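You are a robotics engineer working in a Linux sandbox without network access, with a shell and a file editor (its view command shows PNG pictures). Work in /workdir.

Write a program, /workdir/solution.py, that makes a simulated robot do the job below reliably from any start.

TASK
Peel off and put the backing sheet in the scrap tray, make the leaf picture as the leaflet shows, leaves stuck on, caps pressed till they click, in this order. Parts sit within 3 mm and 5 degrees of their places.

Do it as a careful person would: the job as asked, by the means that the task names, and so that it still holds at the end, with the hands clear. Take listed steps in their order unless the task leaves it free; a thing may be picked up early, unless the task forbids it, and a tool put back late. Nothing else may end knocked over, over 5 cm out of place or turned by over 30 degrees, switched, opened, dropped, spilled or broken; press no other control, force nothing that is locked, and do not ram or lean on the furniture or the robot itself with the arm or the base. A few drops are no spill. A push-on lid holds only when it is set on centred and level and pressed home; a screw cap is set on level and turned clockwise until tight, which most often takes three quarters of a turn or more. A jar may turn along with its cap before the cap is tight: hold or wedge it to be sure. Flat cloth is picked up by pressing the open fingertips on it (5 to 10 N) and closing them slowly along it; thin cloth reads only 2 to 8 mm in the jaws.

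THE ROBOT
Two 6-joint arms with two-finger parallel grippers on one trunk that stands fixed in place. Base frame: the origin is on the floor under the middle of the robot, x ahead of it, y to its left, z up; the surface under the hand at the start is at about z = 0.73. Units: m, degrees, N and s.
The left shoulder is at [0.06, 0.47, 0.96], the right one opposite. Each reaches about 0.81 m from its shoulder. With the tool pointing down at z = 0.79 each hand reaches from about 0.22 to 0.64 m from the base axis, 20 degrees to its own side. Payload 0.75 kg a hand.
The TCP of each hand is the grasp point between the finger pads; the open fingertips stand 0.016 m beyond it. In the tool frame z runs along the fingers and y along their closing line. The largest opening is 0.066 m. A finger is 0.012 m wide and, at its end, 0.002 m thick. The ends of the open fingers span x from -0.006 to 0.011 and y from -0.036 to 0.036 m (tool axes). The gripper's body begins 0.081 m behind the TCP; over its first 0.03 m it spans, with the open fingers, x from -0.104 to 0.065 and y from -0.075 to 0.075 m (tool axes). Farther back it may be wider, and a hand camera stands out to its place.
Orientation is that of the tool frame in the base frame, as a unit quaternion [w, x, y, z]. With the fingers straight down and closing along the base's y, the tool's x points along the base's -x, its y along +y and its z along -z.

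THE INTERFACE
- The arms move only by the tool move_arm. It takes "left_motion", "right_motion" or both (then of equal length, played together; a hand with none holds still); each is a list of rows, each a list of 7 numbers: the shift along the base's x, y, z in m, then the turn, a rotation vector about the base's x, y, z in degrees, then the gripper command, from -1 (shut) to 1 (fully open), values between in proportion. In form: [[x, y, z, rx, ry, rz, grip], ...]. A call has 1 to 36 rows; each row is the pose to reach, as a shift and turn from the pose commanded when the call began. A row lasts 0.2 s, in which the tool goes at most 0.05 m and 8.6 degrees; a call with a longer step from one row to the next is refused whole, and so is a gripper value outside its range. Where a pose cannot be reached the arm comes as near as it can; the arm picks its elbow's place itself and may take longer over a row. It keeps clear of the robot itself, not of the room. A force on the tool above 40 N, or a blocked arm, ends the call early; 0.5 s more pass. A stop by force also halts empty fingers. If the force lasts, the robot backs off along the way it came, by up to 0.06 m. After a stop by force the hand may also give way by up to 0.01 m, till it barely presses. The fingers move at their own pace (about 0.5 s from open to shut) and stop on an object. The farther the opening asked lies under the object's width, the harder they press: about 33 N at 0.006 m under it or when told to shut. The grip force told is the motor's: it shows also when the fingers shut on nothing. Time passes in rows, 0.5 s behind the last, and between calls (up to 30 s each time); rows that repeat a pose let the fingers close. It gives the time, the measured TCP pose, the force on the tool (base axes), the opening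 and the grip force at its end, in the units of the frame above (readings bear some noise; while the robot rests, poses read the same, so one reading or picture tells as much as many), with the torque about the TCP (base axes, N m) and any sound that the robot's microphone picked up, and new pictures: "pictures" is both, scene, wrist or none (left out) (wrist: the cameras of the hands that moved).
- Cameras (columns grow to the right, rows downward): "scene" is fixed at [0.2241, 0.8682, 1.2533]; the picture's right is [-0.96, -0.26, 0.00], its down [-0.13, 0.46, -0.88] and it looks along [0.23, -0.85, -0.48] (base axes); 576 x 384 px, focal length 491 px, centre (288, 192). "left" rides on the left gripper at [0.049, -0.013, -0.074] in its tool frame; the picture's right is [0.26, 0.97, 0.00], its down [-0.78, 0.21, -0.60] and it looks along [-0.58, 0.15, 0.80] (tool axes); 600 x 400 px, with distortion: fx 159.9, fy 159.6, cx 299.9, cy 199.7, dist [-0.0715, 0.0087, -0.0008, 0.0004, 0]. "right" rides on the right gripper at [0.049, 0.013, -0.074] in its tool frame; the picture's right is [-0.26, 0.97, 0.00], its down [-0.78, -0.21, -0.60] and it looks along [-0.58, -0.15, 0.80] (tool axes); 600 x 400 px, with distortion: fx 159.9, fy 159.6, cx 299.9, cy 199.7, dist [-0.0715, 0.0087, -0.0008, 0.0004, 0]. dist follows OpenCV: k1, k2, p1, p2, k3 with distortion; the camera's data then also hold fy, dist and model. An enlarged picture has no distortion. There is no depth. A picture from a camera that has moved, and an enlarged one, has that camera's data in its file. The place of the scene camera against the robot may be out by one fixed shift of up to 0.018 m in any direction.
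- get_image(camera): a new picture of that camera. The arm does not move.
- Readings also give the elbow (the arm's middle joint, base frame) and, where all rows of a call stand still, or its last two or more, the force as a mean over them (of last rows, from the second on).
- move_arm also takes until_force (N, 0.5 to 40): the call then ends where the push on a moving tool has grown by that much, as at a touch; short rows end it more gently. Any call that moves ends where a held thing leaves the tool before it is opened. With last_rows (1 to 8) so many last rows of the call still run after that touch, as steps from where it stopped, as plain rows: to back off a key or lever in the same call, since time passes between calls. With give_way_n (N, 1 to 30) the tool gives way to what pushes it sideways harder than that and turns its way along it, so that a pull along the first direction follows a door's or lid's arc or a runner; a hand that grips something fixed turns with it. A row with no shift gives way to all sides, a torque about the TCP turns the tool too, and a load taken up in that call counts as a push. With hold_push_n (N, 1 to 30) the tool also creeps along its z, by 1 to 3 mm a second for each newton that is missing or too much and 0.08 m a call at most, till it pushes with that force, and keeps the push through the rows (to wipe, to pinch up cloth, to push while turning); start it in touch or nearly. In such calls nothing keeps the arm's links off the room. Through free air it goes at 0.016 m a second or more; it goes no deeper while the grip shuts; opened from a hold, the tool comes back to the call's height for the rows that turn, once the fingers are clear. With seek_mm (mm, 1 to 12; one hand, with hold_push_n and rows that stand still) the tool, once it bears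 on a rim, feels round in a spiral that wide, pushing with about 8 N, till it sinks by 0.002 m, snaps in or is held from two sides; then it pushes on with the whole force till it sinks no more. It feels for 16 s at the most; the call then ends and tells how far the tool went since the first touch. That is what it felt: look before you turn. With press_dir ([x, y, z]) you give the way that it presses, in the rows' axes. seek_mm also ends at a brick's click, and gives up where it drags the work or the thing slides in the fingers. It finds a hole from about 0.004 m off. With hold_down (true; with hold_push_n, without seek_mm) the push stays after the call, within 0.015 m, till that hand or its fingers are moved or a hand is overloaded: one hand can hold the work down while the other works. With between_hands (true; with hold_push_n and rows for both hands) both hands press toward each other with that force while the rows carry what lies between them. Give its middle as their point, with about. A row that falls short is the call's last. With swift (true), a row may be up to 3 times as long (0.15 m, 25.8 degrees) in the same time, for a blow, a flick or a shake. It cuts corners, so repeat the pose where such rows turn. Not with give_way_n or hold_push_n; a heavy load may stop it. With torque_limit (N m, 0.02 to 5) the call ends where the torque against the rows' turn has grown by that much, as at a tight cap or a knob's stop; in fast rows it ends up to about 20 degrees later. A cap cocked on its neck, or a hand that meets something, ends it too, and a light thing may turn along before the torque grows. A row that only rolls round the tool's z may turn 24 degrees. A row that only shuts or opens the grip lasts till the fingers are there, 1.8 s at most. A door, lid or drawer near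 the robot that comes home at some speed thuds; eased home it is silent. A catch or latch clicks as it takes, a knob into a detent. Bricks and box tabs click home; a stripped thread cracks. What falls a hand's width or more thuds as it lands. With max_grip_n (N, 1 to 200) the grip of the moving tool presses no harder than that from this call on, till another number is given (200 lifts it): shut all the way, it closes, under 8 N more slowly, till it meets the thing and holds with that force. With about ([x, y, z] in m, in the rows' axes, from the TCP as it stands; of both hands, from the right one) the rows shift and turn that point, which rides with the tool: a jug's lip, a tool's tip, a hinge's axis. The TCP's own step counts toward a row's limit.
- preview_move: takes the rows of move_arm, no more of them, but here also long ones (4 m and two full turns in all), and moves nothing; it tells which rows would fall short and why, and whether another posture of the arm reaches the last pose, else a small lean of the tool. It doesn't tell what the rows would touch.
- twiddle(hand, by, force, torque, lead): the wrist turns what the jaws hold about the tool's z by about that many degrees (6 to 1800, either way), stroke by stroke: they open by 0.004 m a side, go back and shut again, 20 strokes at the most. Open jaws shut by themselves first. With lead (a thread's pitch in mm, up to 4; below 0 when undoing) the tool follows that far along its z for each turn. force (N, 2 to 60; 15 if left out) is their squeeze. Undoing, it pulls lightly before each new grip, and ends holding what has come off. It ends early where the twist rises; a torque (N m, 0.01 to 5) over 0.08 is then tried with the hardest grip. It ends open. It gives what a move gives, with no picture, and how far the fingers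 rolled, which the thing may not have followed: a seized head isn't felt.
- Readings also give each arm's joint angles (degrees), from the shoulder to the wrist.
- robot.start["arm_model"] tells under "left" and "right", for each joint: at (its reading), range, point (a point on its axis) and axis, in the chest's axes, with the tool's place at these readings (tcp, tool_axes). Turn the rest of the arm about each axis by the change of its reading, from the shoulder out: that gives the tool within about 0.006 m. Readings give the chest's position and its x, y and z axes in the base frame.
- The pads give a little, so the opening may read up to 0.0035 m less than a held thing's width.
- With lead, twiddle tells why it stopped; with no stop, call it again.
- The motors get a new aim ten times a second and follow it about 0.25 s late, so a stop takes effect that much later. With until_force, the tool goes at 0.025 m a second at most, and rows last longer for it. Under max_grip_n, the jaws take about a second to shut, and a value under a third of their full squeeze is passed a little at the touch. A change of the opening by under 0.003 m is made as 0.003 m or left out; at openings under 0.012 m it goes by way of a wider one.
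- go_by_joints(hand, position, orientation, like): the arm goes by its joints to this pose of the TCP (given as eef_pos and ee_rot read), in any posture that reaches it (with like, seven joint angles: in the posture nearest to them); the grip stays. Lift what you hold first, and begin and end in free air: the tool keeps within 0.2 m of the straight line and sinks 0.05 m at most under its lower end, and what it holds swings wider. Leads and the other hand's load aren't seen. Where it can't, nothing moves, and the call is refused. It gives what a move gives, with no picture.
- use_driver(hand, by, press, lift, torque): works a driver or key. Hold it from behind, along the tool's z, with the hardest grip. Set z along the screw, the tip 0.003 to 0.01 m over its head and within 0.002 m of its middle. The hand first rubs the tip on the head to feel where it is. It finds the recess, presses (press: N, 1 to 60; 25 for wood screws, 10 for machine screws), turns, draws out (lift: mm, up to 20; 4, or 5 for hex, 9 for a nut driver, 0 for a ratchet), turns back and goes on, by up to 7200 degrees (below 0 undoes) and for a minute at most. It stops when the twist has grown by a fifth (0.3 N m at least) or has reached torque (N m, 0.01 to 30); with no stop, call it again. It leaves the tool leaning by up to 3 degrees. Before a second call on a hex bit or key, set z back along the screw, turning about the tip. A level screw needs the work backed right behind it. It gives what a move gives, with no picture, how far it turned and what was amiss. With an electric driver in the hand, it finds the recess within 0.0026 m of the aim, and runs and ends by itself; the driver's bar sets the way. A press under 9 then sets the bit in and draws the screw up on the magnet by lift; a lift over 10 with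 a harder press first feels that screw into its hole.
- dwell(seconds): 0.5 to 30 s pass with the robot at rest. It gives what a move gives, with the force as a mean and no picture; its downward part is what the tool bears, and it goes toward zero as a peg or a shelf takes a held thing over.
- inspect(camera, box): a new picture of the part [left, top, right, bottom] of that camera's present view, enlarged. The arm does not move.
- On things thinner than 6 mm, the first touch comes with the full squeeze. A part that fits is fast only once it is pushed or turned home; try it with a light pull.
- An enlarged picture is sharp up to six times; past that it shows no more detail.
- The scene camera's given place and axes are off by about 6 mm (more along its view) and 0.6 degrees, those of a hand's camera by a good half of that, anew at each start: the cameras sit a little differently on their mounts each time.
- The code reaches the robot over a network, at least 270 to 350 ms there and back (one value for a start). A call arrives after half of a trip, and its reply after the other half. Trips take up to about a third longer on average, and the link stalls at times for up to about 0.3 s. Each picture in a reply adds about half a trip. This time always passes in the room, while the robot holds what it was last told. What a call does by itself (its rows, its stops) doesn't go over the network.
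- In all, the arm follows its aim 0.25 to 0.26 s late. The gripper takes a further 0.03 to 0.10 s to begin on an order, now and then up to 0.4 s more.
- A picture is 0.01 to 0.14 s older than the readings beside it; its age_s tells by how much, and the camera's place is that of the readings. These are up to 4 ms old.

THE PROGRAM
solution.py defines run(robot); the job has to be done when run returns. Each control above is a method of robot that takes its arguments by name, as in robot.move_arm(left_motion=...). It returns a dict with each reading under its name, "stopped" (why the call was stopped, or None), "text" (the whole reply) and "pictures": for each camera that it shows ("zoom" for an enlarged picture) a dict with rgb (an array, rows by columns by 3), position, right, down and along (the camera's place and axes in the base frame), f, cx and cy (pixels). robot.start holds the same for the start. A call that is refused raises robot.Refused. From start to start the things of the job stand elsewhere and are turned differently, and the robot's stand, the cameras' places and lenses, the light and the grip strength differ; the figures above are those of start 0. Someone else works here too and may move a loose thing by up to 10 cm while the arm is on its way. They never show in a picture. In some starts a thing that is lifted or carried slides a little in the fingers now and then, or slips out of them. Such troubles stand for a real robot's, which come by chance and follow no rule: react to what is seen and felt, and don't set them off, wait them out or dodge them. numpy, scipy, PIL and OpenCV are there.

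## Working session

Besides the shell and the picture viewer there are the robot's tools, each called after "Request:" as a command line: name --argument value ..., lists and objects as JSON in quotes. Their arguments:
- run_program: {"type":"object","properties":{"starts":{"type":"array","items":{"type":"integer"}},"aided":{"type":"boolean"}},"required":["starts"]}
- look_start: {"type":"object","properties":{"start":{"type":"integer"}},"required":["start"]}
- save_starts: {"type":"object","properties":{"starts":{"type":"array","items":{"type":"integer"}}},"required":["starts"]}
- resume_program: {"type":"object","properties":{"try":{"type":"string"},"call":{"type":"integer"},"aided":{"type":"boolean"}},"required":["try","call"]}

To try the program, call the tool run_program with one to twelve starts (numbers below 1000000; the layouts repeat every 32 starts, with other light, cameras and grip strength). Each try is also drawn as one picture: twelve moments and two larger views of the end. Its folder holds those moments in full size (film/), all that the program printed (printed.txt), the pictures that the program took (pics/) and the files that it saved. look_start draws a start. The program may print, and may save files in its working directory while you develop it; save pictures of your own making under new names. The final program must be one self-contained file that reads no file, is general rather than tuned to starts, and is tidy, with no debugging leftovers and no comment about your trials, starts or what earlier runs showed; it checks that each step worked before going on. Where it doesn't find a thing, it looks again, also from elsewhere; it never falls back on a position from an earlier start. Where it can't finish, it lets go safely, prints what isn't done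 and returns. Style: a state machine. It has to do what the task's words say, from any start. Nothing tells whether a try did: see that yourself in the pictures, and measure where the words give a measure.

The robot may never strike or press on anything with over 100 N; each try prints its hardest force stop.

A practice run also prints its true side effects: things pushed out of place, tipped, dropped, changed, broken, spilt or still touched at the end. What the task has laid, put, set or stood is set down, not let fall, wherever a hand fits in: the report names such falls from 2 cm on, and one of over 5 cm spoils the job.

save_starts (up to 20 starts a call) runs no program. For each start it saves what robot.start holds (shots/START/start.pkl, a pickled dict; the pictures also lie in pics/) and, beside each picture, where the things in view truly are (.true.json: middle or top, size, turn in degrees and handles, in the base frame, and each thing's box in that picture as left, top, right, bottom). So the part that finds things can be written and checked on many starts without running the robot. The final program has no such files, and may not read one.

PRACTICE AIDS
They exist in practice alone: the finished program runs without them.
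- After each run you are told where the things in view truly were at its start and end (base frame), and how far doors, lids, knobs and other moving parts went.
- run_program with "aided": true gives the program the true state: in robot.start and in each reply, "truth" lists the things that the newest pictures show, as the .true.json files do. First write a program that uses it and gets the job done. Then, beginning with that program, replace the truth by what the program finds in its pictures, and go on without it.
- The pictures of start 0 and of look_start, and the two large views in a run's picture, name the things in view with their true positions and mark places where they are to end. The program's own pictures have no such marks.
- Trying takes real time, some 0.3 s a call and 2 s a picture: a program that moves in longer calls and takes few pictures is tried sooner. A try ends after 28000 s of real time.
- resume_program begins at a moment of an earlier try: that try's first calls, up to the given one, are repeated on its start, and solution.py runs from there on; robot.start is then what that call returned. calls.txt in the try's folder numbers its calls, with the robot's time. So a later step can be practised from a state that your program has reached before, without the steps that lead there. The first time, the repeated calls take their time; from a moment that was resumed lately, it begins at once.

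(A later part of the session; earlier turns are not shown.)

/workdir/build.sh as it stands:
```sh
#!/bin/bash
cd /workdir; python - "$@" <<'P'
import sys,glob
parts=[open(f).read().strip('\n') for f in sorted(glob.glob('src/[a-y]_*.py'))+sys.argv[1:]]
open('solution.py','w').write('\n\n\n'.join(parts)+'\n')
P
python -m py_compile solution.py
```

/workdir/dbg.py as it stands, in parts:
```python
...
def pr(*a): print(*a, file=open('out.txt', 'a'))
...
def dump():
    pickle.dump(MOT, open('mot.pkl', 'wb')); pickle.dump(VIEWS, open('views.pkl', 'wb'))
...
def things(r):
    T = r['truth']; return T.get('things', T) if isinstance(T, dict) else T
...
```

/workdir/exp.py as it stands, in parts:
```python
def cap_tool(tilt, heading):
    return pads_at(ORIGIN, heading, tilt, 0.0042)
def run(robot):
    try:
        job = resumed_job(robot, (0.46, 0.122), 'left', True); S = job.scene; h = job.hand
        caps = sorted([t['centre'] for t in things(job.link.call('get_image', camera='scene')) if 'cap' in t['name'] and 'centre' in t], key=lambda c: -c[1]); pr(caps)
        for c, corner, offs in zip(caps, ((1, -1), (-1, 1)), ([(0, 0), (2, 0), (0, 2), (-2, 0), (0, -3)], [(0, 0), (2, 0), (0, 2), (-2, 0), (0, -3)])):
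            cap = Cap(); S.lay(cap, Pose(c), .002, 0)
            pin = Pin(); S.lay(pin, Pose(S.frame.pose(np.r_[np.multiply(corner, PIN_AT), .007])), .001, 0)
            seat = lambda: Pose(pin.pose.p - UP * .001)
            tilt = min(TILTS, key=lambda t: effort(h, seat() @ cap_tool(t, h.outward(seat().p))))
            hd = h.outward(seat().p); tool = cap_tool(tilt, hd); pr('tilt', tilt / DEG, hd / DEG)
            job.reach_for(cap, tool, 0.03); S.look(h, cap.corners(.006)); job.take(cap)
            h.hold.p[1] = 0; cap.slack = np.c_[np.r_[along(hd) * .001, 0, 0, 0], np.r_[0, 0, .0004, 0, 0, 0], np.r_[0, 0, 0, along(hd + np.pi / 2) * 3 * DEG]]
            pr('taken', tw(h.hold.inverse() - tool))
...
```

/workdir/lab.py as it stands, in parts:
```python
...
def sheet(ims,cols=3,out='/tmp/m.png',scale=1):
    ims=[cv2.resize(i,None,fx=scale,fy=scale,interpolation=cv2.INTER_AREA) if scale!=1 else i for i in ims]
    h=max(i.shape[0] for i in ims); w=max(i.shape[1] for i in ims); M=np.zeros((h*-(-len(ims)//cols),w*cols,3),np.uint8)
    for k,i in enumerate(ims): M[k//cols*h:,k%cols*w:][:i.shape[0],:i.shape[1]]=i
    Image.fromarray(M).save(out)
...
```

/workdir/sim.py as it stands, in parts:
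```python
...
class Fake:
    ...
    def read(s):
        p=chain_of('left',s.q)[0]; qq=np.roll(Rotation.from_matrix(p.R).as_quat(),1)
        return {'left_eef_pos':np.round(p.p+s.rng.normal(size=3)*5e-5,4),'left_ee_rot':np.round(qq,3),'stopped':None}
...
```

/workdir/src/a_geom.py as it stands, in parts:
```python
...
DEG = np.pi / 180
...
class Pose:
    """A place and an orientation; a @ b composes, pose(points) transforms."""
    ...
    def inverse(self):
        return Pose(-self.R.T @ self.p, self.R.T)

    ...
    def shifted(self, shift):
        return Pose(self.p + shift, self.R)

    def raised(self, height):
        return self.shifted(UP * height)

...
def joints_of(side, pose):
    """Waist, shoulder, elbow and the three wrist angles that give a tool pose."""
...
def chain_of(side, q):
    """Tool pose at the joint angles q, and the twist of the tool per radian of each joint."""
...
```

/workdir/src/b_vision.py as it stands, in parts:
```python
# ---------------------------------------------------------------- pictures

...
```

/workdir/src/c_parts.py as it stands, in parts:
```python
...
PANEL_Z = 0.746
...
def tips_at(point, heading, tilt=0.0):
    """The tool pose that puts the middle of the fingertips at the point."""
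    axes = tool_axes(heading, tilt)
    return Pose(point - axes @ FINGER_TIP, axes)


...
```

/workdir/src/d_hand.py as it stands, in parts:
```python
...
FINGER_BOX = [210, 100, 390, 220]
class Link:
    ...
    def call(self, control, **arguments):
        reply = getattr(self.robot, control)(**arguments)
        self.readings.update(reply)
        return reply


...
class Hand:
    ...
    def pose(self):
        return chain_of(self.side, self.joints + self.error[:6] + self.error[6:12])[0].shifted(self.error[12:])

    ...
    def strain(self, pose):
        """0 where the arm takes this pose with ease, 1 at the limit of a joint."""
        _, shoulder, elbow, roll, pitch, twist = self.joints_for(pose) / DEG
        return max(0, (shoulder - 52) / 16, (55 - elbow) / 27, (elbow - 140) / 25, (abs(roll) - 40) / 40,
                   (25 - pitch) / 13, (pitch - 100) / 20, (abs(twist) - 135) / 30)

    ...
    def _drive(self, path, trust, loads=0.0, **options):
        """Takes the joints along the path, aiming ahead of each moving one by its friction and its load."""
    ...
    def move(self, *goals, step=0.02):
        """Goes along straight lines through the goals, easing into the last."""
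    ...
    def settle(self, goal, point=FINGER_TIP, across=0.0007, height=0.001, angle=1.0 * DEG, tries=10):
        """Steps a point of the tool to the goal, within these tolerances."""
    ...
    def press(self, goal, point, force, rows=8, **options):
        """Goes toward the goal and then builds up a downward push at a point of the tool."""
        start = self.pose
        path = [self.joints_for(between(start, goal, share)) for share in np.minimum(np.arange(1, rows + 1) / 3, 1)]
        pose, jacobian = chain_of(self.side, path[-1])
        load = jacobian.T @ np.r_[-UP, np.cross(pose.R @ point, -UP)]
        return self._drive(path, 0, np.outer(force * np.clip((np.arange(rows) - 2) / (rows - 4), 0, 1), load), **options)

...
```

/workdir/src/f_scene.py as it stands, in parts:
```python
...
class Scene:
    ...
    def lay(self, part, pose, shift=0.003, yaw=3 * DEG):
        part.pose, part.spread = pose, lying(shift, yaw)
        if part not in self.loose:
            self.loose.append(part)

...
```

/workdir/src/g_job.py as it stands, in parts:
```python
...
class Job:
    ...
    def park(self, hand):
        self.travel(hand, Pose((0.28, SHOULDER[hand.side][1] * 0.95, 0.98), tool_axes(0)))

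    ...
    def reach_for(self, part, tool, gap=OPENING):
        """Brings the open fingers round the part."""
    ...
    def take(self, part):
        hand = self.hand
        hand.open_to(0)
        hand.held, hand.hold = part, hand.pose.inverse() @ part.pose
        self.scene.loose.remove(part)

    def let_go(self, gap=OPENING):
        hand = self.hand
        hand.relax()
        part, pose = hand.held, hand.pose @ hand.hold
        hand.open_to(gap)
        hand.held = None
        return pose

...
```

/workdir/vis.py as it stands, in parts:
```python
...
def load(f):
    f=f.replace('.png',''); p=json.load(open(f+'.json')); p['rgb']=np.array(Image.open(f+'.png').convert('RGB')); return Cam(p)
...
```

Request:
resume_program --try "028_start11" --call 263 --aided true

```text
start 11: the program crashed; ended at 401 s after 11 calls; force stops 0; side effects: none; picture: runs/032_start11/film.png
truly, at the start (base frame, m): backing sheet middle [0.46, 0.122, 0.761], turned -90.0 degrees; scrap tray top [0.46, -0.123, 0.743], turned -90.0 degrees; inked leaf middle [0.29, 0.167, 0.75], turned -102.0 degrees; inked leaf middle [0.29, 0.257, 0.75], turned -75.0 degrees; inked leaf middle [0.29, -0.013, 0.75], turned -82.0 degrees; inked leaf middle [0.29, 0.077, 0.75], turned -110.0 degrees; window frame middle [0.46, 0.372, 0.743], turned -88.0 degrees; corner cap middle [0.299, 0.362, 0.745], turned -139.0 degrees; corner cap middle [0.284, 0.322, 0.745], turned 150.0 degrees; corner cap middle [0.226, 0.123, 0.745], turned -169.0 degrees; corner cap middle [0.267, -0.125, 0.745], turned 145.0 degrees; picture work board middle [0.4, 0.122, 0.738], turned -90.0 degrees; scrap tray middle [0.46, -0.123, 0.749], turned -90.0 degrees; foil panel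 middle [0.46, 0.122, 0.751], turned -90.0 degrees; leaf picture leaflet middle [0.736, 0.121, 0.863], turned -85.0 degrees; leaf pane middle [0.396, 0.608, 0.739], turned 0.0 degrees
truly, at the end (base frame, m): backing sheet middle [0.46, -0.126, 0.758], turned -90.0 degrees; inked leaf middle [0.5, 0.159, 0.749], turned -65.0 degrees; inked leaf middle [0.499, 0.077, 0.749], turned -116.0 degrees; inked leaf middle [0.416, 0.159, 0.749], turned -51.0 degrees; inked leaf middle [0.416, 0.078, 0.749], turned -124.0 degrees; window frame middle [0.459, 0.117, 0.75], turned -90.0 degrees; corner cap middle [0.299, 0.362, 0.745], turned -139.0 degrees; corner cap middle [0.284, 0.322, 0.745], turned 150.0 degrees; corner cap middle [0.226, 0.123, 0.745], turned -169.0 degrees; corner cap middle [0.267, -0.125, 0.745], turned 145.0 degrees; picture work board middle [0.4, 0.122, 0.738], turned -90.0 degrees; foil panel middle [0.458, 0.117, 0.751], turned -90.0 degrees; leaf pane middle [0.396, 0.608, 0.739], turned 0.0 degrees; leaf pane middle [0.501, 0.597, 0.739], turned 144.0 degrees; leaf pane middle [0.393, 0.692, 0.739], turned -94.0 degrees; leaf pane middle [0.494, 0.674, 0.739], turned 38.0 degrees
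Traceback (most recent call last):
  File "solution.py", line 1197, in run
    job.reach_for(cap, tool, 0.03); S.look(h, cap.corners(.006)); job.take(cap)
    ~~~~~~~~~~~~~^^^^^^^^^^^^^^^^^
  File "solution.py", line 994, in reach_for
    hand.move((part.pose @ tool).raised(height + 0.002))
    ~~~~~~~~~^^^^^^^^^^^^^^^^^^^^^^^^^^^^^^^^^^^^^^^^^^^
  File "solution.py", line 788, in move
    self._drive(rows, 0.9)
    ~~~~~~~~~~~^^^^^^^^^^^
  File "solution.py", line 773, in _drive
    reply = self._play(aims + loads / STIFFNESS, **options)
  File "solution.py", line 1140, in _play1
    r = _play0(self, aims, **o)
  File "solution.py", line 759, in _play
    reply = self.link.call("move_arm", **{f"{self.side}_motion": rows}, **options)
  File "solution.py", line 677, in call
    reply = getattr(self.robot, control)(**arguments)
Refused: row 1 steps farther than a row can; nothing moved
```

```bash
cd /workdir && cat runs/032_start11/out.txt
```

```text
calib True
      look 0 l [ 3.17 -2.92  2.03  2.17 -2.84 -1.53] mat 0.95/108 frame 0.67/264
[[0.299, 0.362, 0.745], [0.284, 0.322, 0.745], [0.226, 0.123, 0.745], [0.267, -0.125, 0.745]]
tilt 29.999999999999996 -42.07811644058578
   REPLY 398.4 ["left hand out of reach, approached as far as the arm can: row 12 (row 12: the arm can't take that pose from this posture; short by 0.018 m and 3.0 degrees)"] None
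      look 2 l [-4.26 -5.79  1.23 -0.84  2.6   0.05] mat 0.90/62 frame 0.44/88 cap 0.64/104
```

```bash
cd /workdir && python - <<'E'
s=open('exp.py').read()
s=s.replace("zip(caps, ((1, -1), (-1, 1))","zip(caps, ((-1, 1), (1, -1))")
s=s.replace("            job.reach_for(cap, tool, 0.03); S.look","""            if tilt > .3:
                t0 = cap_tool(0, hd); job.reach_for(cap, t0, .03); job.take(cap); g = Pose((.42, .33, .745)) @ h.hold.inverse()
                h.move(h.pose.raised(.02), g.raised(.02), g.raised(.005)); h.settle(g.raised(.002)); h.press(g, h.hold.p, 1); S.lay(cap, Pose(job.let_go(.03).p), .002, 0); cap.pose.p[2] = .745
            job.reach_for(cap, tool, 0.03); S.look""")
open('exp.py','w').write(s)
E
./build.sh dbg.py exp.py
```

```text
(no output)
```

Request:
resume_program --try "028_start11" --call 263 --aided true

```text
start 11: the program crashed; ended at 654 s after 168 calls; force stops 1, the hardest at 40 N; side effects: picture board is still touched; corner cap1 is still touched; picture: runs/033_start11/film.png
truly, at the start (base frame, m): backing sheet middle [0.46, 0.122, 0.761], turned -90.0 degrees; scrap tray top [0.46, -0.123, 0.743], turned -90.0 degrees; inked leaf middle [0.29, 0.167, 0.75], turned -102.0 degrees; inked leaf middle [0.29, 0.257, 0.75], turned -75.0 degrees; inked leaf middle [0.29, -0.013, 0.75], turned -82.0 degrees; inked leaf middle [0.29, 0.077, 0.75], turned -110.0 degrees; window frame middle [0.46, 0.372, 0.743], turned -88.0 degrees; corner cap middle [0.299, 0.362, 0.745], turned -139.0 degrees; corner cap middle [0.284, 0.322, 0.745], turned 150.0 degrees; corner cap middle [0.226, 0.123, 0.745], turned -169.0 degrees; corner cap middle [0.267, -0.125, 0.745], turned 145.0 degrees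; picture work board middle [0.4, 0.122, 0.738], turned -90.0 degrees; scrap tray middle [0.46, -0.123, 0.749], turned -90.0 degrees; foil panel middle [0.46, 0.122, 0.751], turned -90.0 degrees; leaf picture leaflet middle [0.736, 0.121, 0.863], turned -85.0 degrees; leaf pane middle [0.396, 0.608, 0.739], turned 0.0 degrees
truly, at the end (base frame, m): backing sheet middle [0.46, -0.126, 0.758], turned -90.0 degrees; inked leaf middle [0.487, 0.169, 0.749], turned -64.0 degrees; inked leaf middle [0.488, 0.088, 0.749], turned -115.0 degrees; inked leaf middle [0.404, 0.169, 0.749], turned -50.0 degrees; inked leaf middle [0.405, 0.087, 0.749], turned -124.0 degrees; window frame middle [0.446, 0.128, 0.75], turned -89.0 degrees; corner cap middle [0.364, 0.198, 0.76], turned -146.0 degrees; corner cap middle [0.288, 0.326, 0.747], turned 151.0 degrees; corner cap middle [0.226, 0.123, 0.745], turned -169.0 degrees; corner cap middle [0.267, -0.125, 0.745], turned 145.0 degrees; picture work board middle [0.4, 0.122, 0.738], turned -90.0 degrees; foil panel middle [0.447, 0.128, 0.751], turned -89.0 degrees; leaf pane middle [0.396, 0.608, 0.739], turned 0.0 degrees; leaf pane middle [0.501, 0.597, 0.739], turned 144.0 degrees; leaf pane middle [0.393, 0.692, 0.739], turned -94.0 degrees; leaf pane middle [0.494, 0.674, 0.739], turned 38.0 degrees
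Traceback (most recent call last):
  File "solution.py", line 1199, in run
    h.move(h.pose.raised(.02), g.raised(.02), g.raised(.005)); h.settle(g.raised(.002)); h.press(g, h.hold.p, 1); S.lay(cap, Pose(job.let_go(.03).p), .002, 0); cap.pose.p[2] = .745
    ~~~~~~^^^^^^^^^^^^^^^^^^^^^^^^^^^^^^^^^^^^^^^^^^^^^^^^^^^
  File "solution.py", line 788, in move
    self._drive(rows, 0.9)
    ~~~~~~~~~~~^^^^^^^^^^^
  File "solution.py", line 773, in _drive
    reply = self._play(aims + loads / STIFFNESS, **options)
  File "solution.py", line 1140, in _play1
    r = _play0(self, aims, **o)
  File "solution.py", line 759, in _play
    reply = self.link.call("move_arm", **{f"{self.side}_motion": rows}, **options)
  File "solution.py", line 677, in call
    reply = getattr(self.robot, control)(**arguments)
Refused: row 1 steps farther than a row can; nothing moved
```

```bash
cd /workdir && cut -c1-330 runs/033_start11/out.txt
```

```text
calib True
      look 0 l [ 3.17 -2.74  1.96  2.15 -2.81 -1.54] mat 0.95/108 frame 0.67/268
[[0.299, 0.362, 0.745], [0.284, 0.322, 0.745], [0.226, 0.123, 0.745], [0.267, -0.125, 0.745]]
tilt 0.0 -40.361159079949054
      look 2 l [ 0.39 -0.04  0.4   0.27  0.39 -0.09] mat 0.87/47 frame 0.40/117 cap 0.60/104
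      look 4 l [ 0.77  0.26  0.    0.05 -0.16  0.14] mat 0.84/45 frame 0.35/95 cap 0.56/106
      look 6 l [-0.49 -0.57 -0.31 -0.05  0.38 -0.63] mat 0.86/47 frame 0.26/105 cap 0.49/106
taken [ 0.22 -0.22 -0.81 -0.07  0.21 -1.  ]
      look 8 l [ 0.12 -0.25  0.06 -0.13  0.03  0.12] mat 0.96/31 frame 0.32/60 cap 0.45/41
held 0.0139 [ 0.22 -0.22 -0.81 -0.07  0.21 -1.  ] 0.4464445963978624
      look 10 l [ 0.29 -1.55 -0.33  0.01  0.14 -0.46] mat 0.91/78 frame 0.54/105 cap 0.37/40
carried 0.0139 [ 0.22 -0.22 -0.81 -0.07  0.21 -1.  ] 0.37254134837416625 [377.36 200.28 761.  ]
      look 12 l [-0.06  0.13 -0.03  0.02  0.01 -0.04] mat 0.94/77 frame 0.55/100 cap 0.35/40
carried 0.0139 [ 0.22 -0.22 -0.81 -0.07  0.21 -1.  ] 0.35139162584601646 [377.36 200.28 761.  ]
settled (0, 0) True [-0.35  0.18  9.46  0.73  0.2  -0.15]
   REPLY 455.3 ['the left tool went since the first touch: [0.0022, -0.0006, -0.0052]', 'stopped in row 3 (left hand): it sank and bears again, or is held from two sides; the commanded pose is now the measured one'] stopped in row 3 (left hand): it sank and bears again, or is held from two sides; the commanded pose is now the me
SEEK [ 4.46 -2.66  0.59 -0.78 -1.28 -1.75] [2.9, -1.8, 0.6] 0.0138 [('corner ', [0.382, 0.198, 0.763], -144.0, 29), ('corner ', [0.284, 0.322, 0.745], 150.0, 0), ('corner ', [0.226, 0.123, 0.745], -169.0, 0), ('corner ', [0.267, -0.125, 0.745], 145.0, 0), ('foil pa', [0.456, 0.12, 0.751], -90.0, 0)]
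      look 14 l [ 0.56  0.23  2.1  -0.03 -0.08  0.31] mat 0.94/89 frame 0.36/125 pin 0.03/38 cap 0.23/39
carried 0.0138 [ 0.22 -0.22 -0.81 -0.07  0.21 -1.  ] 0.22769328022823784 [377.3  200.19 761.  ]
      look 16 l [-0.07  0.23  0.53  0.05  0.02  0.04] mat 0.97/80 frame 0.44/107 cap 0.37/38
carried 0.0138 [ 0.22 -0.22 -0.81 -0.07  0.21 -1.  ] 0.37005750768778745 [377.3  200.19 761.  ]
settled (2, 0) False [ 0.92  1.15  8.91 -0.02  0.56 -0.04]
   REPLY 496.9 ['the left tool went since the first touch: [0.0013, 0.0, -0.0003]'] None
SEEK [ 7.33 -4.21  1.25 -2.37 -1.61 -1.19] [6.0, -5.7, 8.8] 0.0138 [('corner ', [0.384, 0.196, 0.762], -145.0, 25), ('corner ', [0.284, 0.322, 0.745], 150.0, 0), ('corner ', [0.226, 0.123, 0.745], -169.0, 0), ('corner ', [0.267, -0.125, 0.745], 145.0, 0), ('foil pa', [0.456, 0.12, 0.751], -90.0, 0)]
      look 18 l [-0.6   0.06  2.58  0.    0.11  0.05] mat 0.94/74 frame 0.23/103 cap 0.24/39
carried 0.0138 [ 0.22 -0.22 -0.81 -0.07  0.21 -1.  ] 0.24358819331640605 [377.3  200.19 761.  ]
      look 20 l [-0.44  0.02  2.84  0.01  0.05 -0.09] mat 0.97/77 frame 0.36/104 cap 0.27/39
carried 0.0138 [ 0.22 -0.22 -0.81 -0.07  0.21 -1.  ] 0.26979237649163323 [377.3  200.19 761.  ]
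settled (0, 2) True [ 0.23  1.76  9.87  0.11  0.17 -0.11]
   REPLY 534.6 ['the left tool went since the first touch: [0.0017, -0.0001, -0.0009]'] None
SEEK [ 3.24  0.26  4.41 -1.03 -0.77  0.16] [9.6, -6.6, 9.9] 0.0138 [('corner ', [0.381, 0.201, 0.762], -144.0, 29), ('corner ', [0.284, 0.322, 0.745], 150.0, 0), ('corner ', [0.226, 0.123, 0.745], -169.0, 0), ('corner ', [0.267, -0.125, 0.745], 145.0, 0), ('foil pa', [0.452, 0.125, 0.751], -90.0, 0)]
      look 22 l [ 0.57 -0.07  1.99 -0.01 -0.21  0.11] mat 0.89/70 frame 0.33/95 cap 0.28/39
carried 0.0138 [ 0.22 -0.22 -0.81 -0.07  0.21 -1.  ] 0.27732089762903217 [377.3  200.19 761.  ]
      look 24 l [ 0.15  0.11  0.56 -0.03 -0.01  0.06] mat 0.94/76 frame 0.28/100 cap 0.25/41
carried 0.0138 [ 0.22 -0.22 -0.81 -0.07  0.21 -1.  ] 0.25064535222990525 [377.3  200.19 761.  ]
settled (-2, 0) True [-2.19  0.28  9.64  0.39  0.81  0.09]
   REPLY 580.3 ['the left tool went since the first touch: [-0.0024, -0.0026, 0.0001]'] None
SEEK [-1.73 -4.82  3.83 -1.11 -1.45 -0.53] [9.2, -4.8, 11.3] 0.0138 [('corner ', [0.376, 0.196, 0.762], -145.0, 28), ('corner ', [0.284, 0.322, 0.745], 150.0, 0), ('corner ', [0.226, 0.123, 0.745], -169.0, 0), ('corner ', [0.267, -0.125, 0.745], 145.0, 0), ('foil pa', [0.449, 0.127, 0.751], -90.0, 0)]
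      look 26 l [ 0.86  0.48  2.09  0.26 -0.33 -0.1 ] mat 0.73/76 frame 0.32/101 cap 0.23/38
carried 0.0138 [ 0.22 -0.22 -0.81 -0.07  0.21 -1.  ] 0.23489294062751595 [377.3  200.19 761.  ]
      look 28 l [ 0.7  -0.85  0.38 -0.18 -0.06 -0.18] mat 0.67/84 frame 0.28/112 cap 0.26/40
carried 0.0138 [ 0.22 -0.22 -0.81 -0.07  0.21 -1.  ] 0.25884860582947883 [377.22 199.92 761.  ]
settled (0, -3) False [-0.73 -2.71  9.95  0.63  0.93 -0.15]
   REPLY 621.2 ['the left tool went since the first touch: [-0.002, -0.0019, 0.0]'] None
SEEK [ 1.66 -7.57  4.45 -1.04 -1.46 -0.19] [11.2, -5.9, 10.8] 0.0138 [('corner ', [0.379, 0.193, 0.762], -145.0, 28), ('corner ', [0.284, 0.322, 0.745], 150.0, 0), ('corner ', [0.226, 0.123, 0.745], -169.0, 0), ('corner ', [0.267, -0.125, 0.745], 145.0, 0), ('foil pa', [0.447, 0.128, 0.751], -89.0, 0)]
      look 30 l [-0.22  0.16  1.15 -0.14 -0.1  -0.07] mat 0.81/64 frame 0.32/208 pin 0.00/38
[('window ', [0.446, 0.128, 0.75], -89.0, 0), ('corner ', [0.364, 0.198, 0.76], -146.0, 0), ('corner ', [0.284, 0.322, 0.745], 150.0, 0), ('corner ', [0.226, 0.123, 0.745], -169.0, 0), ('corner ', [0.267, -0.125, 0.745], 145.0, 0), ('foil pa', [0.447, 0.128, 0.751], -89.0, 0)]
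tilt 29.999999999999996 -42.030387430372706
      look 32 l [ 0.75  0.93 -1.52 -0.19 -0.27  0.49] mat 0.92/46 frame 0.31/190 pin 0.00/12 cap 0.54/104 pin 0.00/22
      look 34 l [-0.23  0.67  0.37  0.19  0.12  0.17] mat 0.88/44 frame 0.34/193 pin 0.00/14 cap 0.56/104 pin 0.00/22
   REPLY 653.9 ['stopped in row 2 (left hand): the force on the tool passed its limit at 40 N (the readings are from after the stop); the commanded pose is now the measured one'] stopped in row 2 (left hand): the force on the tool passed its limit at 40 N (the readings are from after the stop); the commanded pose is now the meas
```

```bash
cd /workdir && ls runs/028_start5/pics | head -20; head -5 runs/028_start5/out.txt; cat runs/028_start5/pics/*zoom*.json | head -40; python - <<'E'
from lab import *
ims=[]
for r in ('028_start5','028_start4','028_start11','029_start12','029_start28','029_start23'):
    f=sorted(glob.glob(f'runs/{r}/pics/*zoom*.png'))[:2]
    ims+=[np.array(Image.open(x).convert('RGB')) for x in f]
sheet(ims,4,scale=.75)
E
```

```text
000_left.json
000_left.png
000_right.json
000_right.png
000_scene.json
000_scene.png
004_left.json
004_left.png
005_zoom.json
005_zoom.png
006_left.json
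006_left.png
011_right.json
011_right.png
012_zoom.json
012_zoom.png
013_right.json
013_right.png
017_right.json
017_right.png
      look 0 l [-8.16 -1.84  9.91 -2.15  0.24  4.62] mat 0.80/153 panel 0.89/178 frame 0.77/223 scrap 0.61/46 red l 0.27/99 green 0.11/108 orang 0.48/37 purpl 0.42/89
calib False
      look 1 l [ 0.07 -0.11  0.14 -0.   -0.05  0.02] mat 0.80/153 panel 0.89/178 frame 0.76/224 scrap 0.62/46 red l 0.28/99 green 0.11/108 orang 0.48/37 purpl 0.43/89
      look 2 r [-3.99 -0.75  3.34  3.69  2.1  -0.46] mat 0.81/139 panel 0.94/158 frame 0.81/72 scrap 0.55/126 red l 0.49/84 green 0.55/45 orang 0.63/109 purpl 0.25/98
calib True
{"position": [0.3208, 0.0902, 0.9418], "right": [-0.2513, 0.9672, -0.036], "down": [0.6628, 0.199, 0.7219], "along": [0.7054, 0.1576, -0.6911], "f": 502.4, "cx": 299.9, "cy": 330.1, "age_s": 0.055}{"position": [0.3174, -0.086, 0.9321], "right": [0.2485, 0.9682, 0.03], "down": [0.6618, -0.1924, 0.7246], "along": [0.7073, -0.1602, -0.6886], "f": 502.4, "cx": 299.9, "cy": 330.1, "age_s": 0.043}{"position": [0.3403, 0.1594, 0.8254], "right": [0.9903, 0.0874, -0.1086], "down": [0.136, -0.4363, 0.8895], "along": [0.0305, -0.8956, -0.4439], "f": 597.2, "cx": 230.8, "cy": 450.9, "age_s": 0.039}
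```

View /tmp/m.png

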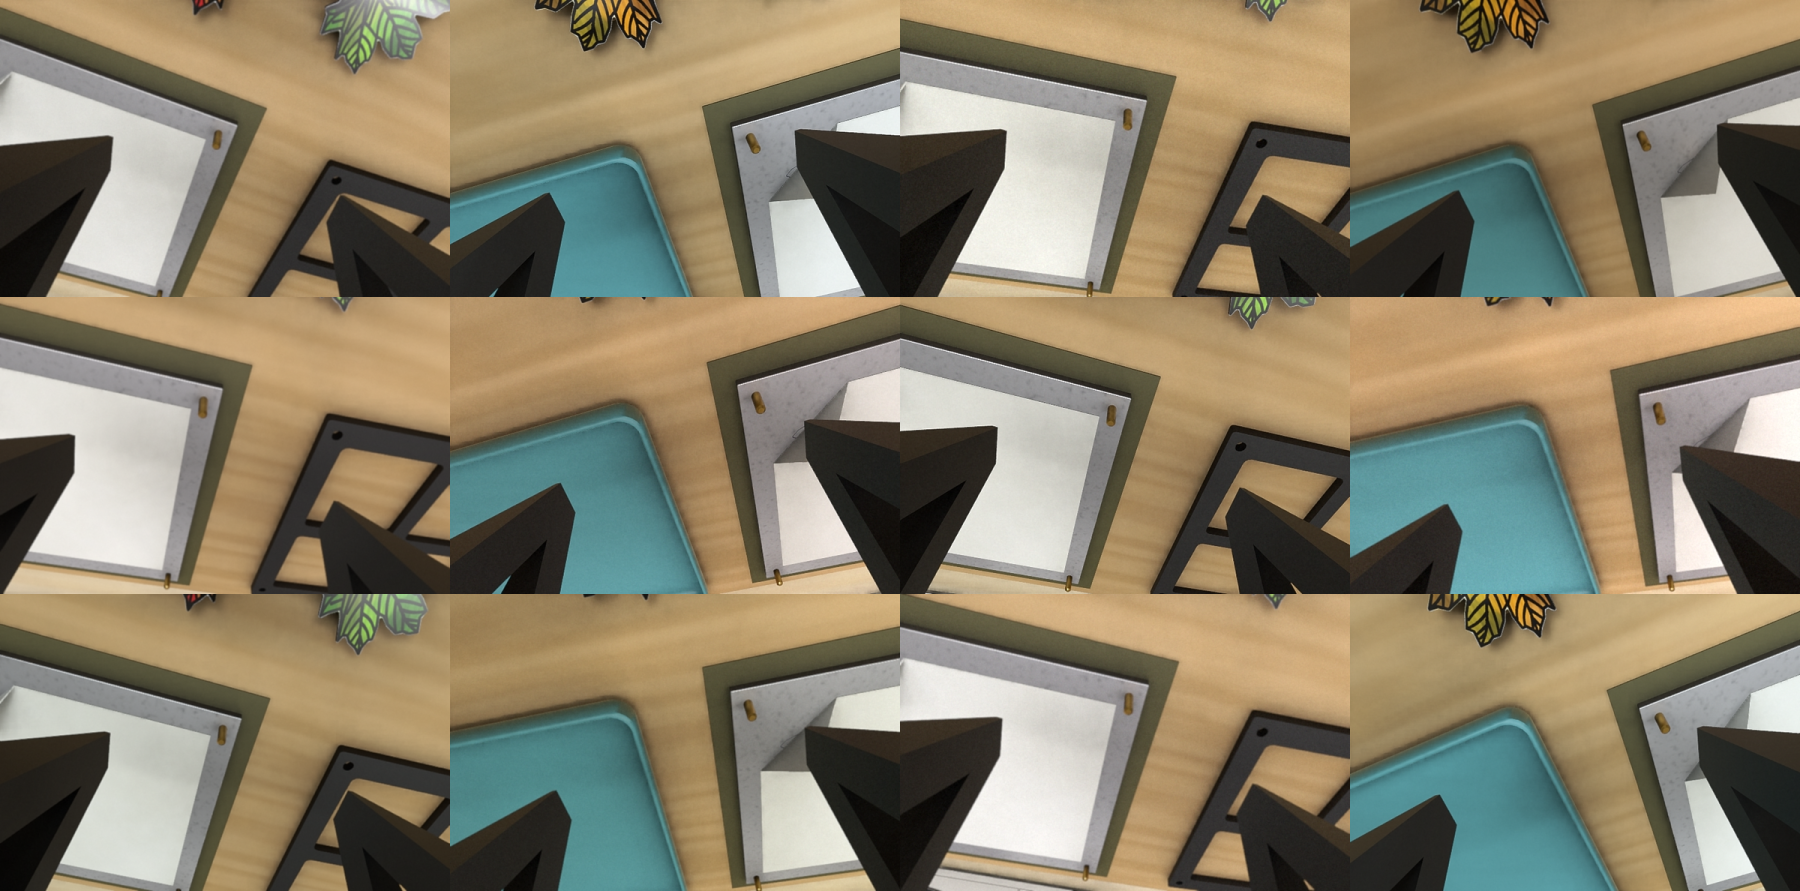

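```bash
cd /workdir && cat > exp.py <<'E'
def run(robot):
    job = Job(robot); out = []
    t = [t for t in things(robot.start) if t['name'] == 'picture work board'][0]
    P = np.array([t['centre'][0] + 0.06, t['centre'][1], PANEL_Z])
    def grab(h, tag, boxes):
        r = h._drive([h.joints], 0, pictures="wrist")
        pics = [r['pictures'][h.side]] + [h.link.call("inspect", camera=h.side, box=b)["pictures"]["zoom"] for b in boxes]
        for p in pics: p['rgb'] = cv2.imencode('.png', p['rgb'])[1]
        out.append(dict(tag=tag, side=h.side, pics=pics, boxes=boxes, readings={k: v for k, v in h.link.readings.items() if k.startswith(h.side)}, truth=things(r)))
    tiles = [[0, 0, 300, 200], [300, 0, 600, 200]]
    job.park(job.left)
    for h, s in ((job.right, -1), (job.left, 1)):
        h.move(tips_at(np.array([0.41, s * 0.10, 1.03]), -s * 15 * DEG, 20 * DEG), step=.04); grab(h, 'far', [FINGER_BOX])
        h.move(tips_at(np.array([P[0] - 0.15, P[1] * .7 + s * 0.2, 0.95]), -s * 15 * DEG, 0), step=.04); grab(h, 'near', tiles + [FINGER_BOX])
        job.park(h)
    pickle.dump(dict(P=P, out=out), open('survey.pkl', 'wb'))
    if abs(P[0] - .56) + abs(P[1] - .072) < .01:
        h = job.left; start = chain_of(h.side, h.aim)[0]
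        for y in (0.4, 0.25, 0.1, -0.05):
            for tilt, hd in ((0, 0), (0, -60), (0, 60), (15, 0), (15, -50), (30, 0), (30, -50), (42, 0), (42, -50), (-30, 0), (-30, -50)):
                last = None
                for x in np.arange(0.36, 0.14, -0.02):
                    goal = tips_at(np.array([x, y, 0.745]), hd * DEG, tilt * DEG); mid = goal.shifted([0.40 - x, 0, 0.06]); rows = [m - start for m in (mid, goal)]
                    r = robot.preview_move(left_motion=[[*map(float, t[:3]), *map(float, t[3:] / DEG), 1.0] for t in rows])
                    if 'short' in r['text'] and 'row 2' in r['text']: last = r['text']; break
                pr(y, tilt, hd, round(x, 2), round(h.strain(goal), 2), joints_of('left', goal) / DEG, (last or r['text'])[:160].replace('\n', ' '))
E
./build.sh dbg.py exp.py
```

```text
(no output)
```

Request:
run_program --starts '[0]' --aided true

```text
start 0: the program ran to its end; ended at 142 s after 348 calls; force stops 0; side effects: none; picture: runs/034_start0/film.png
truly, at the start (base frame, m): backing sheet middle [0.56, 0.072, 0.761], turned -90.0 degrees; scrap tray top [0.56, -0.173, 0.743], turned -90.0 degrees; inked leaf middle [0.39, 0.117, 0.75], turned -102.0 degrees; inked leaf middle [0.39, 0.207, 0.75], turned -75.0 degrees; inked leaf middle [0.39, -0.063, 0.75], turned -82.0 degrees; inked leaf middle [0.39, 0.027, 0.75], turned -110.0 degrees; window frame middle [0.56, 0.322, 0.743], turned -88.0 degrees; corner cap middle [0.423, 0.286, 0.745], turned -113.0 degrees; corner cap middle [0.312, 0.375, 0.736], turned 9.0 degrees; corner cap middle [0.39, -0.188, 0.745], turned -23.0 degrees; corner cap middle [0.334, -0.277, 0.745], turned 160.0 degrees; picture work board middle [0.5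, 0.072, 0.738], turned -90.0 degrees; foil panel middle [0.56, 0.072, 0.751], turned -90.0 degrees; scrap tray middle [0.56, -0.173, 0.749], turned -90.0 degrees
truly, at the end (base frame, m): backing sheet middle [0.56, 0.072, 0.761], turned -90.0 degrees; scrap tray top [0.56, -0.173, 0.743], turned -90.0 degrees; inked leaf middle [0.39, 0.117, 0.75], turned -102.0 degrees; inked leaf middle [0.39, 0.207, 0.75], turned -75.0 degrees; inked leaf middle [0.39, -0.063, 0.75], turned -82.0 degrees; inked leaf middle [0.39, 0.027, 0.75], turned -110.0 degrees; window frame middle [0.56, 0.322, 0.743], turned -88.0 degrees; corner cap middle [0.423, 0.286, 0.745], turned -113.0 degrees; corner cap middle [0.312, 0.375, 0.736], turned 9.0 degrees; corner cap middle [0.39, -0.188, 0.745], turned -23.0 degrees; corner cap middle [0.334, -0.277, 0.745], turned 160.0 degrees; leaf pane middle [0.496, 0.558, 0.739], turned 0.0 degrees; leaf pane middle [0.494, 0.642, 0.739], turned -94.0 degrees; leaf pane middle [0.602, 0.546, 0.739], turned 144.0 degrees; leaf pane middle [0.595, 0.624, 0.739], turned 38.0 degrees
```

```bash
cd /workdir && cut -c1-220 runs/034_start0/out.txt; python - <<'E'
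from lab import *
d=pickle.load(open('runs/034_start0/survey.pkl','rb'))
sheet([cv2.imdecode(p['rgb'],1) for o in d['out'] for p in o['pics']],4,scale=.75)
E
```

```text
0.4 0 0 0.2 0.89 [-26.02   5.72 160.79   0.    13.49 -26.02] left hand would fall short: row 2 (row 2: the arm would meet the robot's body; short by 0.006 m and 0.0 degrees; no clear posture reaches the last pose from he
0.4 0 -60 0.22 0.74 [-24.28   7.28 157.28   0.    15.44  35.72] left hand would fall short: row 2 (row 2: the arm would meet the robot's body; short by 0.022 m and 0.0 degrees; no clear posture reaches the last pose from
0.4 0 60 0.22 0.76 [-22.52   7.07 157.74   0.    15.18 -82.52] left hand would fall short: row 2 (row 2: the arm would meet the robot's body; short by 0.022 m and 0.0 degrees; no clear posture reaches the last pose from 
0.4 15 0 0.26 1.68 [ -25.4     8.31  160.06  107.19    6.67 -131.94] left hand would fall short: row 2 (row 2: the arm would meet the robot's body; short by 0.004 m and 0.0 degrees; no clear posture reaches the last pose
0.4 15 -50 0.24 1.55 [ -11.49    7.33  162.8  -101.92    9.48  139.63] left hand would fall short: row 2 (row 2: the arm would meet the robot's body; short by 0.009 m and 0.0 degrees; no clear posture reaches the last po
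0.4 30 0 0.28 2.73 [-31.32  15.28 165.15 149.07  30.37 179.55] left hand would fall short: row 2 (row 2: joint 6 at its end (1 is at the shoulder); short by 0.009 m and 0.0 degrees; no clear posture reaches the last pose
0.4 30 -50 0.26 2.16 [   4.49   15.29  165.48 -126.58   30.45 -178.76] left hand would fall short: row 2 (row 2: the arm would meet the robot's body; short by 0.013 m and 0.0 degrees; no clear posture reaches the last po
0.4 42 0 0.36 2.92 [-23.88  24.67 156.63 156.69  43.19 179.23] left hand would fall short: row 2 (row 2: joint 6 at its end (1 is at the shoulder); short by 0.022 m and 0.0 degrees; another posture of the arm reaches the
0.4 42 -50 0.32 1.96 [  12.91   24.67  156.58 -118.31   42.58 -178.35] left hand would fall short: row 2 (row 2: joint 6 at its end (1 is at the shoulder); short by 0.006 m and 0.0 degrees; another posture of the arm rea
0.4 -30 0 0.16 0.32 [-18.37  19.45 147.9  -13.57  42.18  -5.9 ] left hand would fall short: row 2 (row 2: the arm would meet the robot's body; short by 0.018 m and 0.0 degrees; no clear posture reaches the last pose from
0.4 -30 -50 0.2 0 [-36.25  22.13 139.74   9.23  47.79   5.73] left hand would fall short: row 2 (row 2: the arm would meet the robot's body; short by 0.017 m and 0.0 degrees; no clear posture reaches the last pose from h
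0.25 0 0 0.18 0.11 [-60.71  14.33 142.12   0.    23.55 -60.71] left hand would fall short: row 2 (row 2: the arm would meet the robot's body; short by 0.023 m and 0.0 degrees; no clear posture reaches the last pose from 
0.25 0 -60 0.22 0 [-54.05  16.65 137.25   0.    26.09   5.95] left hand would fall short: row 2 (row 2: the arm would meet the robot's body; short by 0.022 m and 0.0 degrees; no clear posture reaches the last pose from h
0.25 0 60 0.22 0 [ -53.31   16.17  138.26    0.     25.57 -113.31] left hand would fall short: row 2 (row 2: the arm would meet the robot's body; short by 0.022 m and 0.0 degrees; no clear posture reaches the last pose f
0.25 15 0 0.26 0.43 [-56.17  16.99 139.48  40.29  19.42 -93.89] left hand would fall short: row 2 (row 2: the arm would meet the robot's body; short by 0.004 m and 0.0 degrees; no clear posture reaches the last pose from
0.25 15 -50 0.24 1.56 [-50.87  13.93 146.35   2.74   4.73  -3.57] left hand would fall short: row 2 (row 2: the arm would meet the robot's body; short by 0.009 m and 0.0 degrees; no clear posture reaches the last pose fr
0.25 30 0 0.26 1.11 [ -66.63   19.72  144.43   84.29   27.47 -147.06] left hand would fall short: row 2 (row 2: the arm would meet the robot's body; short by 0.022 m and 0.0 degrees; no clear posture reaches the last pos
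0.25 30 -50 0.26 3.38 [ -46.49   16.86  153.92 -175.05   20.8   178.42] left hand would fall short: row 2 (row 2: the arm would meet the robot's body; short by 0.013 m and 0.0 degrees; no clear posture reaches the last p
0.25 42 0 0.28 1.48 [ -70.45   25.89  144.81   99.09   39.68 -166.2 ] left hand would fall short: row 2 (row 2: the arm would meet the robot's body; short by 0.012 m and 0.0 degrees; no clear posture reaches the last pos
0.25 42 -50 0.3 3.16 [ -36.8    24.67  154.17 -166.49   40.86  179.59] left hand would fall short: row 2 (row 2: joint 6 at its end (1 is at the shoulder); short by 0.011 m and 1.0 degrees; another posture of the arm rea
0.25 -30 0 0.16 0 [-46.22  25.58 130.62 -28.46  49.25 -22.62] left hand would fall short: row 2 (row 2: the arm would meet the robot's body; short by 0.019 m and 0.0 degrees; no clear posture reaches the last pose from h
0.25 -30 -50 0.2 0 [-55.28  31.89 115.54  -2.98  62.5   -3.2 ] left hand would fall short: row 2 (row 2: the arm would meet the robot's body; short by 0.017 m and 0.0 degrees; no clear posture reaches the last pose from 
0.1 0 0 0.18 0 [-71.56  29.3  111.18   0.    39.51 -71.56] left hand would fall short: row 2 (row 2: the arm would meet the robot's body; short by 0.022 m and 0.0 degrees; no clear posture reaches the last pose from her
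0.1 0 -60 0.22 0 [-66.56  31.33 107.05   0.    41.62  -6.56] left hand would fall short: row 2 (row 2: the arm would meet the robot's body; short by 0.022 m and 0.0 degrees; no clear posture reaches the last pose from he
0.1 0 60 0.22 0 [ -66.22   30.66  108.42    0.     40.92 -126.22] left hand would fall short: row 2 (row 2: the arm would meet the robot's body; short by 0.022 m and 0.0 degrees; no clear posture reaches the last pose fr
0.1 15 0 0.26 0 [-68.27  31.25 109.12  23.91  36.39 -87.22] left hand would fall short: row 2 (row 2: the arm would meet the robot's body; short by 0.004 m and 0.0 degrees; no clear posture reaches the last pose from her
0.1 15 -50 0.24 0.32 [-66.09  26.88 118.24  11.64  20.83 -26.46] left hand would fall short: row 2 (row 2: the arm would meet the robot's body; short by 0.011 m and 0.0 degrees; no clear posture reaches the last pose fro
0.1 30 0 0.26 0.28 [ -75.59   32.52  112.93   51.25   38.38 -117.81] left hand would fall short: row 2 (row 2: the arm would meet the robot's body; short by 0.023 m and 0.0 degrees; no clear posture reaches the last pose
0.1 30 -50 0.32 1.68 [-56.38  28.97 121.04  87.34   3.19 -92.86] left hand would fall short: row 2 (row 2: the arm can't take that pose from this posture; short by 0.005 m and 0.0 degrees; another posture of the arm reac
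0.1 42 0 0.28 0.71 [ -78.08   36.31  113.21   68.51   44.72 -135.15] left hand would fall short: row 2 (row 2: the arm would meet the robot's body; short by 0.01 m and 0.0 degrees; no clear posture reaches the last pose 
0.1 42 -50 0.16 2.23 [ -88.07   27.26  139.1   129.22   32.18 -164.16] left hand would fall short: row 1, 2 (row 1: the arm can't take that pose from this posture; short by 0.042 m and 7.0 degrees; no clear posture reach
0.1 -30 0 0.16 0 [-60.32  38.05 101.73 -30.14  59.9  -40.42] left hand would fall short: row 2 (row 2: the arm would meet the robot's body; short by 0.018 m and 0.0 degrees; no clear posture reaches the last pose from he
0.1 -30 -50 0.16 0 [-69.37  46.1   84.35  -9.75  78.3  -14.94] left hand would fall short: row 1, 2 (row 1: joint 2 at its end (1 is at the shoulder); short by 0.008 m and 1.0 degrees; no clear posture reaches the last p
-0.05 0 0 0.16 0 [-78.75  49.95  69.23   0.    60.82 -78.75] left hand would fall short: row 1, 2 (row 1: joint 2 at its end (1 is at the shoulder); short by 0.022 m and 0.0 degrees; no clear posture reaches the last pos
-0.05 0 -60 0.16 0 [-78.99  50.45  68.22   0.    61.33 -18.99] left hand would fall short: row 1, 2 (row 1: joint 2 at its end (1 is at the shoulder); short by 0.025 m and 3.0 degrees; no clear posture reaches the last p
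-0.05 0 60 0.16 0.13 [ -78.87   49.34   70.47    0.     60.19 -138.87] left hand would fall short: row 1, 2 (row 1: joint 2 at its end (1 is at the shoulder); short by 0.021 m and 2.0 degrees; no clear posture reaches th
-0.05 15 0 0.26 0.04 [-74.17  52.71  65.05  16.85  59.18 -82.46] left hand would fall short: row 2 (row 2: the arm would meet the robot's body; short by 0.004 m and 0.0 degrees; no clear posture reaches the last pose fro
-0.05 15 -50 0.24 0 [-73.05  45.58  79.58   8.83  41.32 -29.  ] left hand would fall short: row 2 (row 2: the arm would meet the robot's body; short by 0.01 m and 0.0 degrees; no clear posture reaches the last pose from 
-0.05 30 0 0.26 0.05 [-79.64  52.73  69.58  35.72  57.39 -99.27] left hand would fall short: row 2 (row 2: the arm would meet the robot's body; short by 0.022 m and 0.0 degrees; no clear posture reaches the last pose fro
-0.05 30 -50 0.26 0.32 [-73.22  41.84  92.56  33.56  20.9  -52.17] left hand would fall short: row 2 (row 2: the arm would meet the robot's body; short by 0.012 m and 0.0 degrees; no clear posture reaches the last pose f
-0.05 42 0 0.28 0.26 [ -81.46   55.39   69.91   50.32   59.3  -110.18] left hand would fall short: row 2 (row 2: the arm would meet the robot's body; short by 0.009 m and 0.0 degrees; no clear posture reaches the last po
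-0.05 42 -50 0.28 1.38 [ -72.61   41.93   99.78   95.39   14.98 -112.77] left hand would fall short: row 2 (row 2: the arm would meet the robot's body; short by 0.009 m and 0.0 degrees; no clear posture reaches the last 
-0.05 -30 0 0.16 0.5 [-67.93  59.98  55.27 -28.22  78.5  -58.8 ] left hand would fall short: row 1, 2 (row 1: joint 2 at its end (1 is at the shoulder); short by 0.088 m and 5.0 degrees; no clear posture reaches the last
-0.05 -30 -50 0.16 1.84 [-74.19  81.37  11.38 -13.01 114.46 -26.72] left hand would fall short: row 1, 2 (row 1: joint 2 at its end (1 is at the shoulder); short by 0.122 m and 13.0 degrees; no clear posture reaches the 
```

View /tmp/m.png

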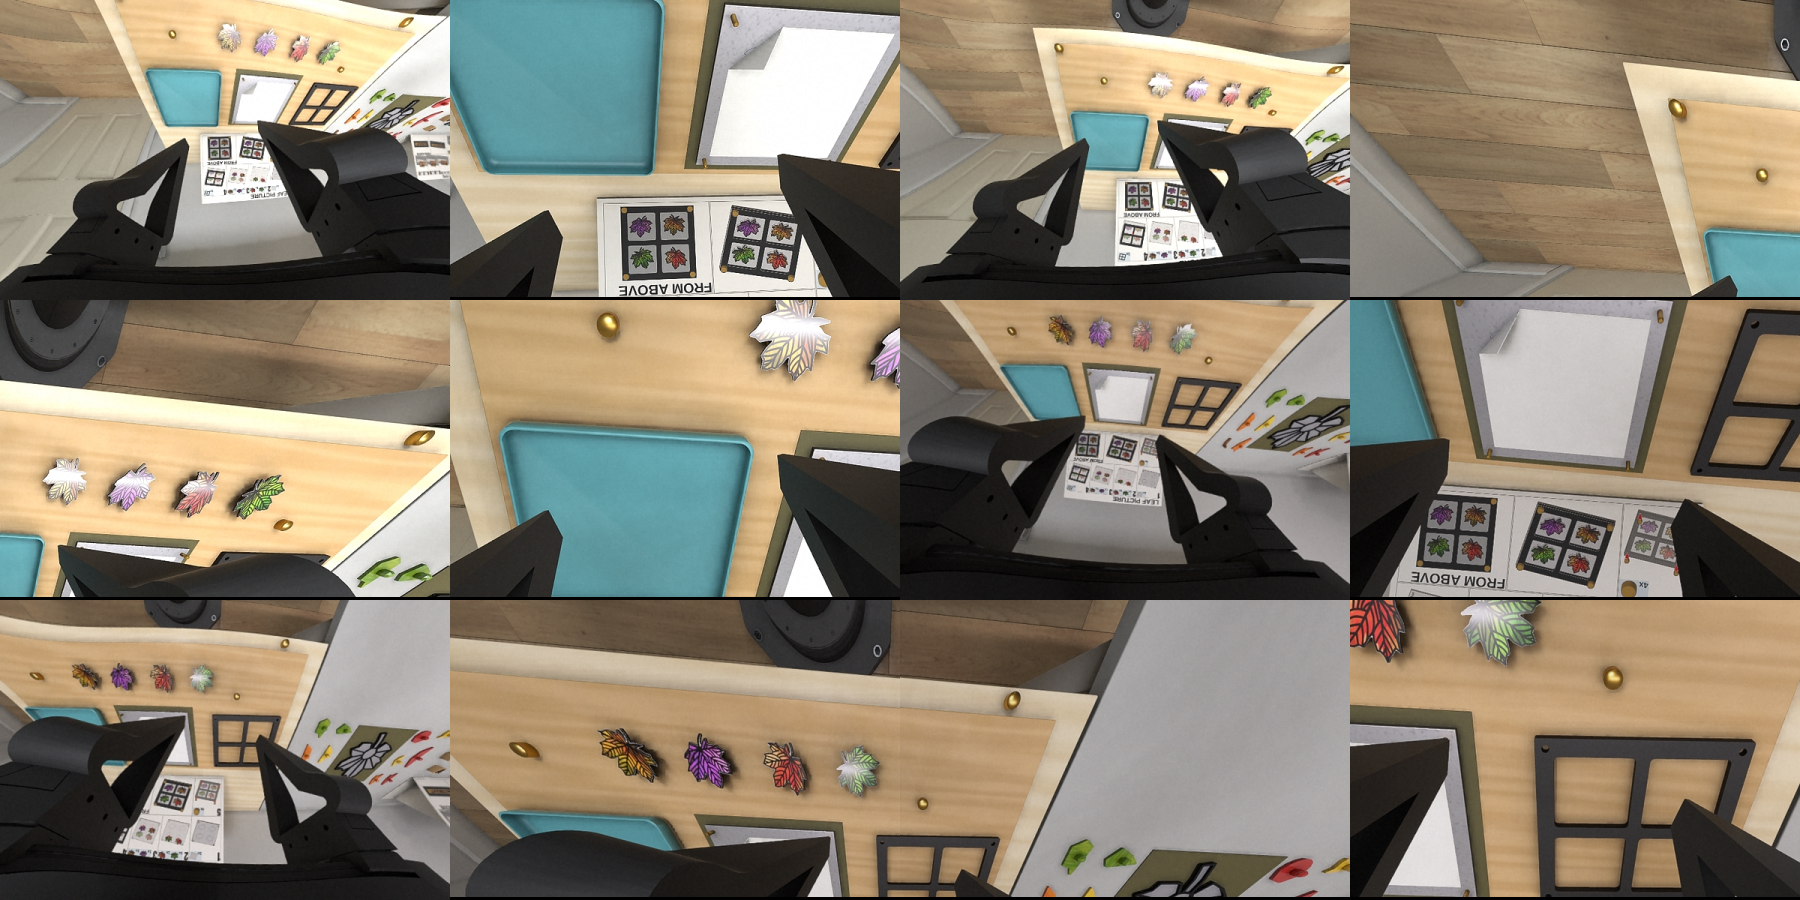

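```bash
cd /workdir && python - <<'E'
s=open('exp.py').read()
s=s[:s.index("    if abs(P[0] - .56)")]+'''    if abs(P[0] - .46) + abs(P[1] - .072) < .01:
        import re
        h = job.left; start = chain_of(h.side, h.aim)[0]; res = []
        for z in (0.732, 0.77):
            for tilt in (-30, -18, -12, -6, 0, 6, 12, 24, 42):
                for hd in (-80, -50, -25, 0, 25, 50, 80):
                    if tilt > 10 and hd < -30: continue
                    goal = tips_at(np.array([0.12, 0.15, z]), hd * DEG, tilt * DEG); mid = goal.shifted([0.2, 0, 0]); rows = [m - start for m in (mid.raised(.06), mid, goal)]
                    r = robot.preview_move(left_motion=[[*map(float, t[:3]), *map(float, t[3:] / DEG), 0.0] for t in rows])
                    m = re.search(r'row 3: ([^;]*); short by ([0-9.]+)', r['text'])
                    res.append((z, tilt, hd, m and m.group(1), m and 0.12 + float(m.group(2))))
        pr({k: v for k, v in r.items() if k != 'truth'}); pickle.dump(res, open('probe.pkl', 'wb'))
'''
open('exp.py','w').write(s)
E
./build.sh dbg.py exp.py
```

```text
(no output)
```

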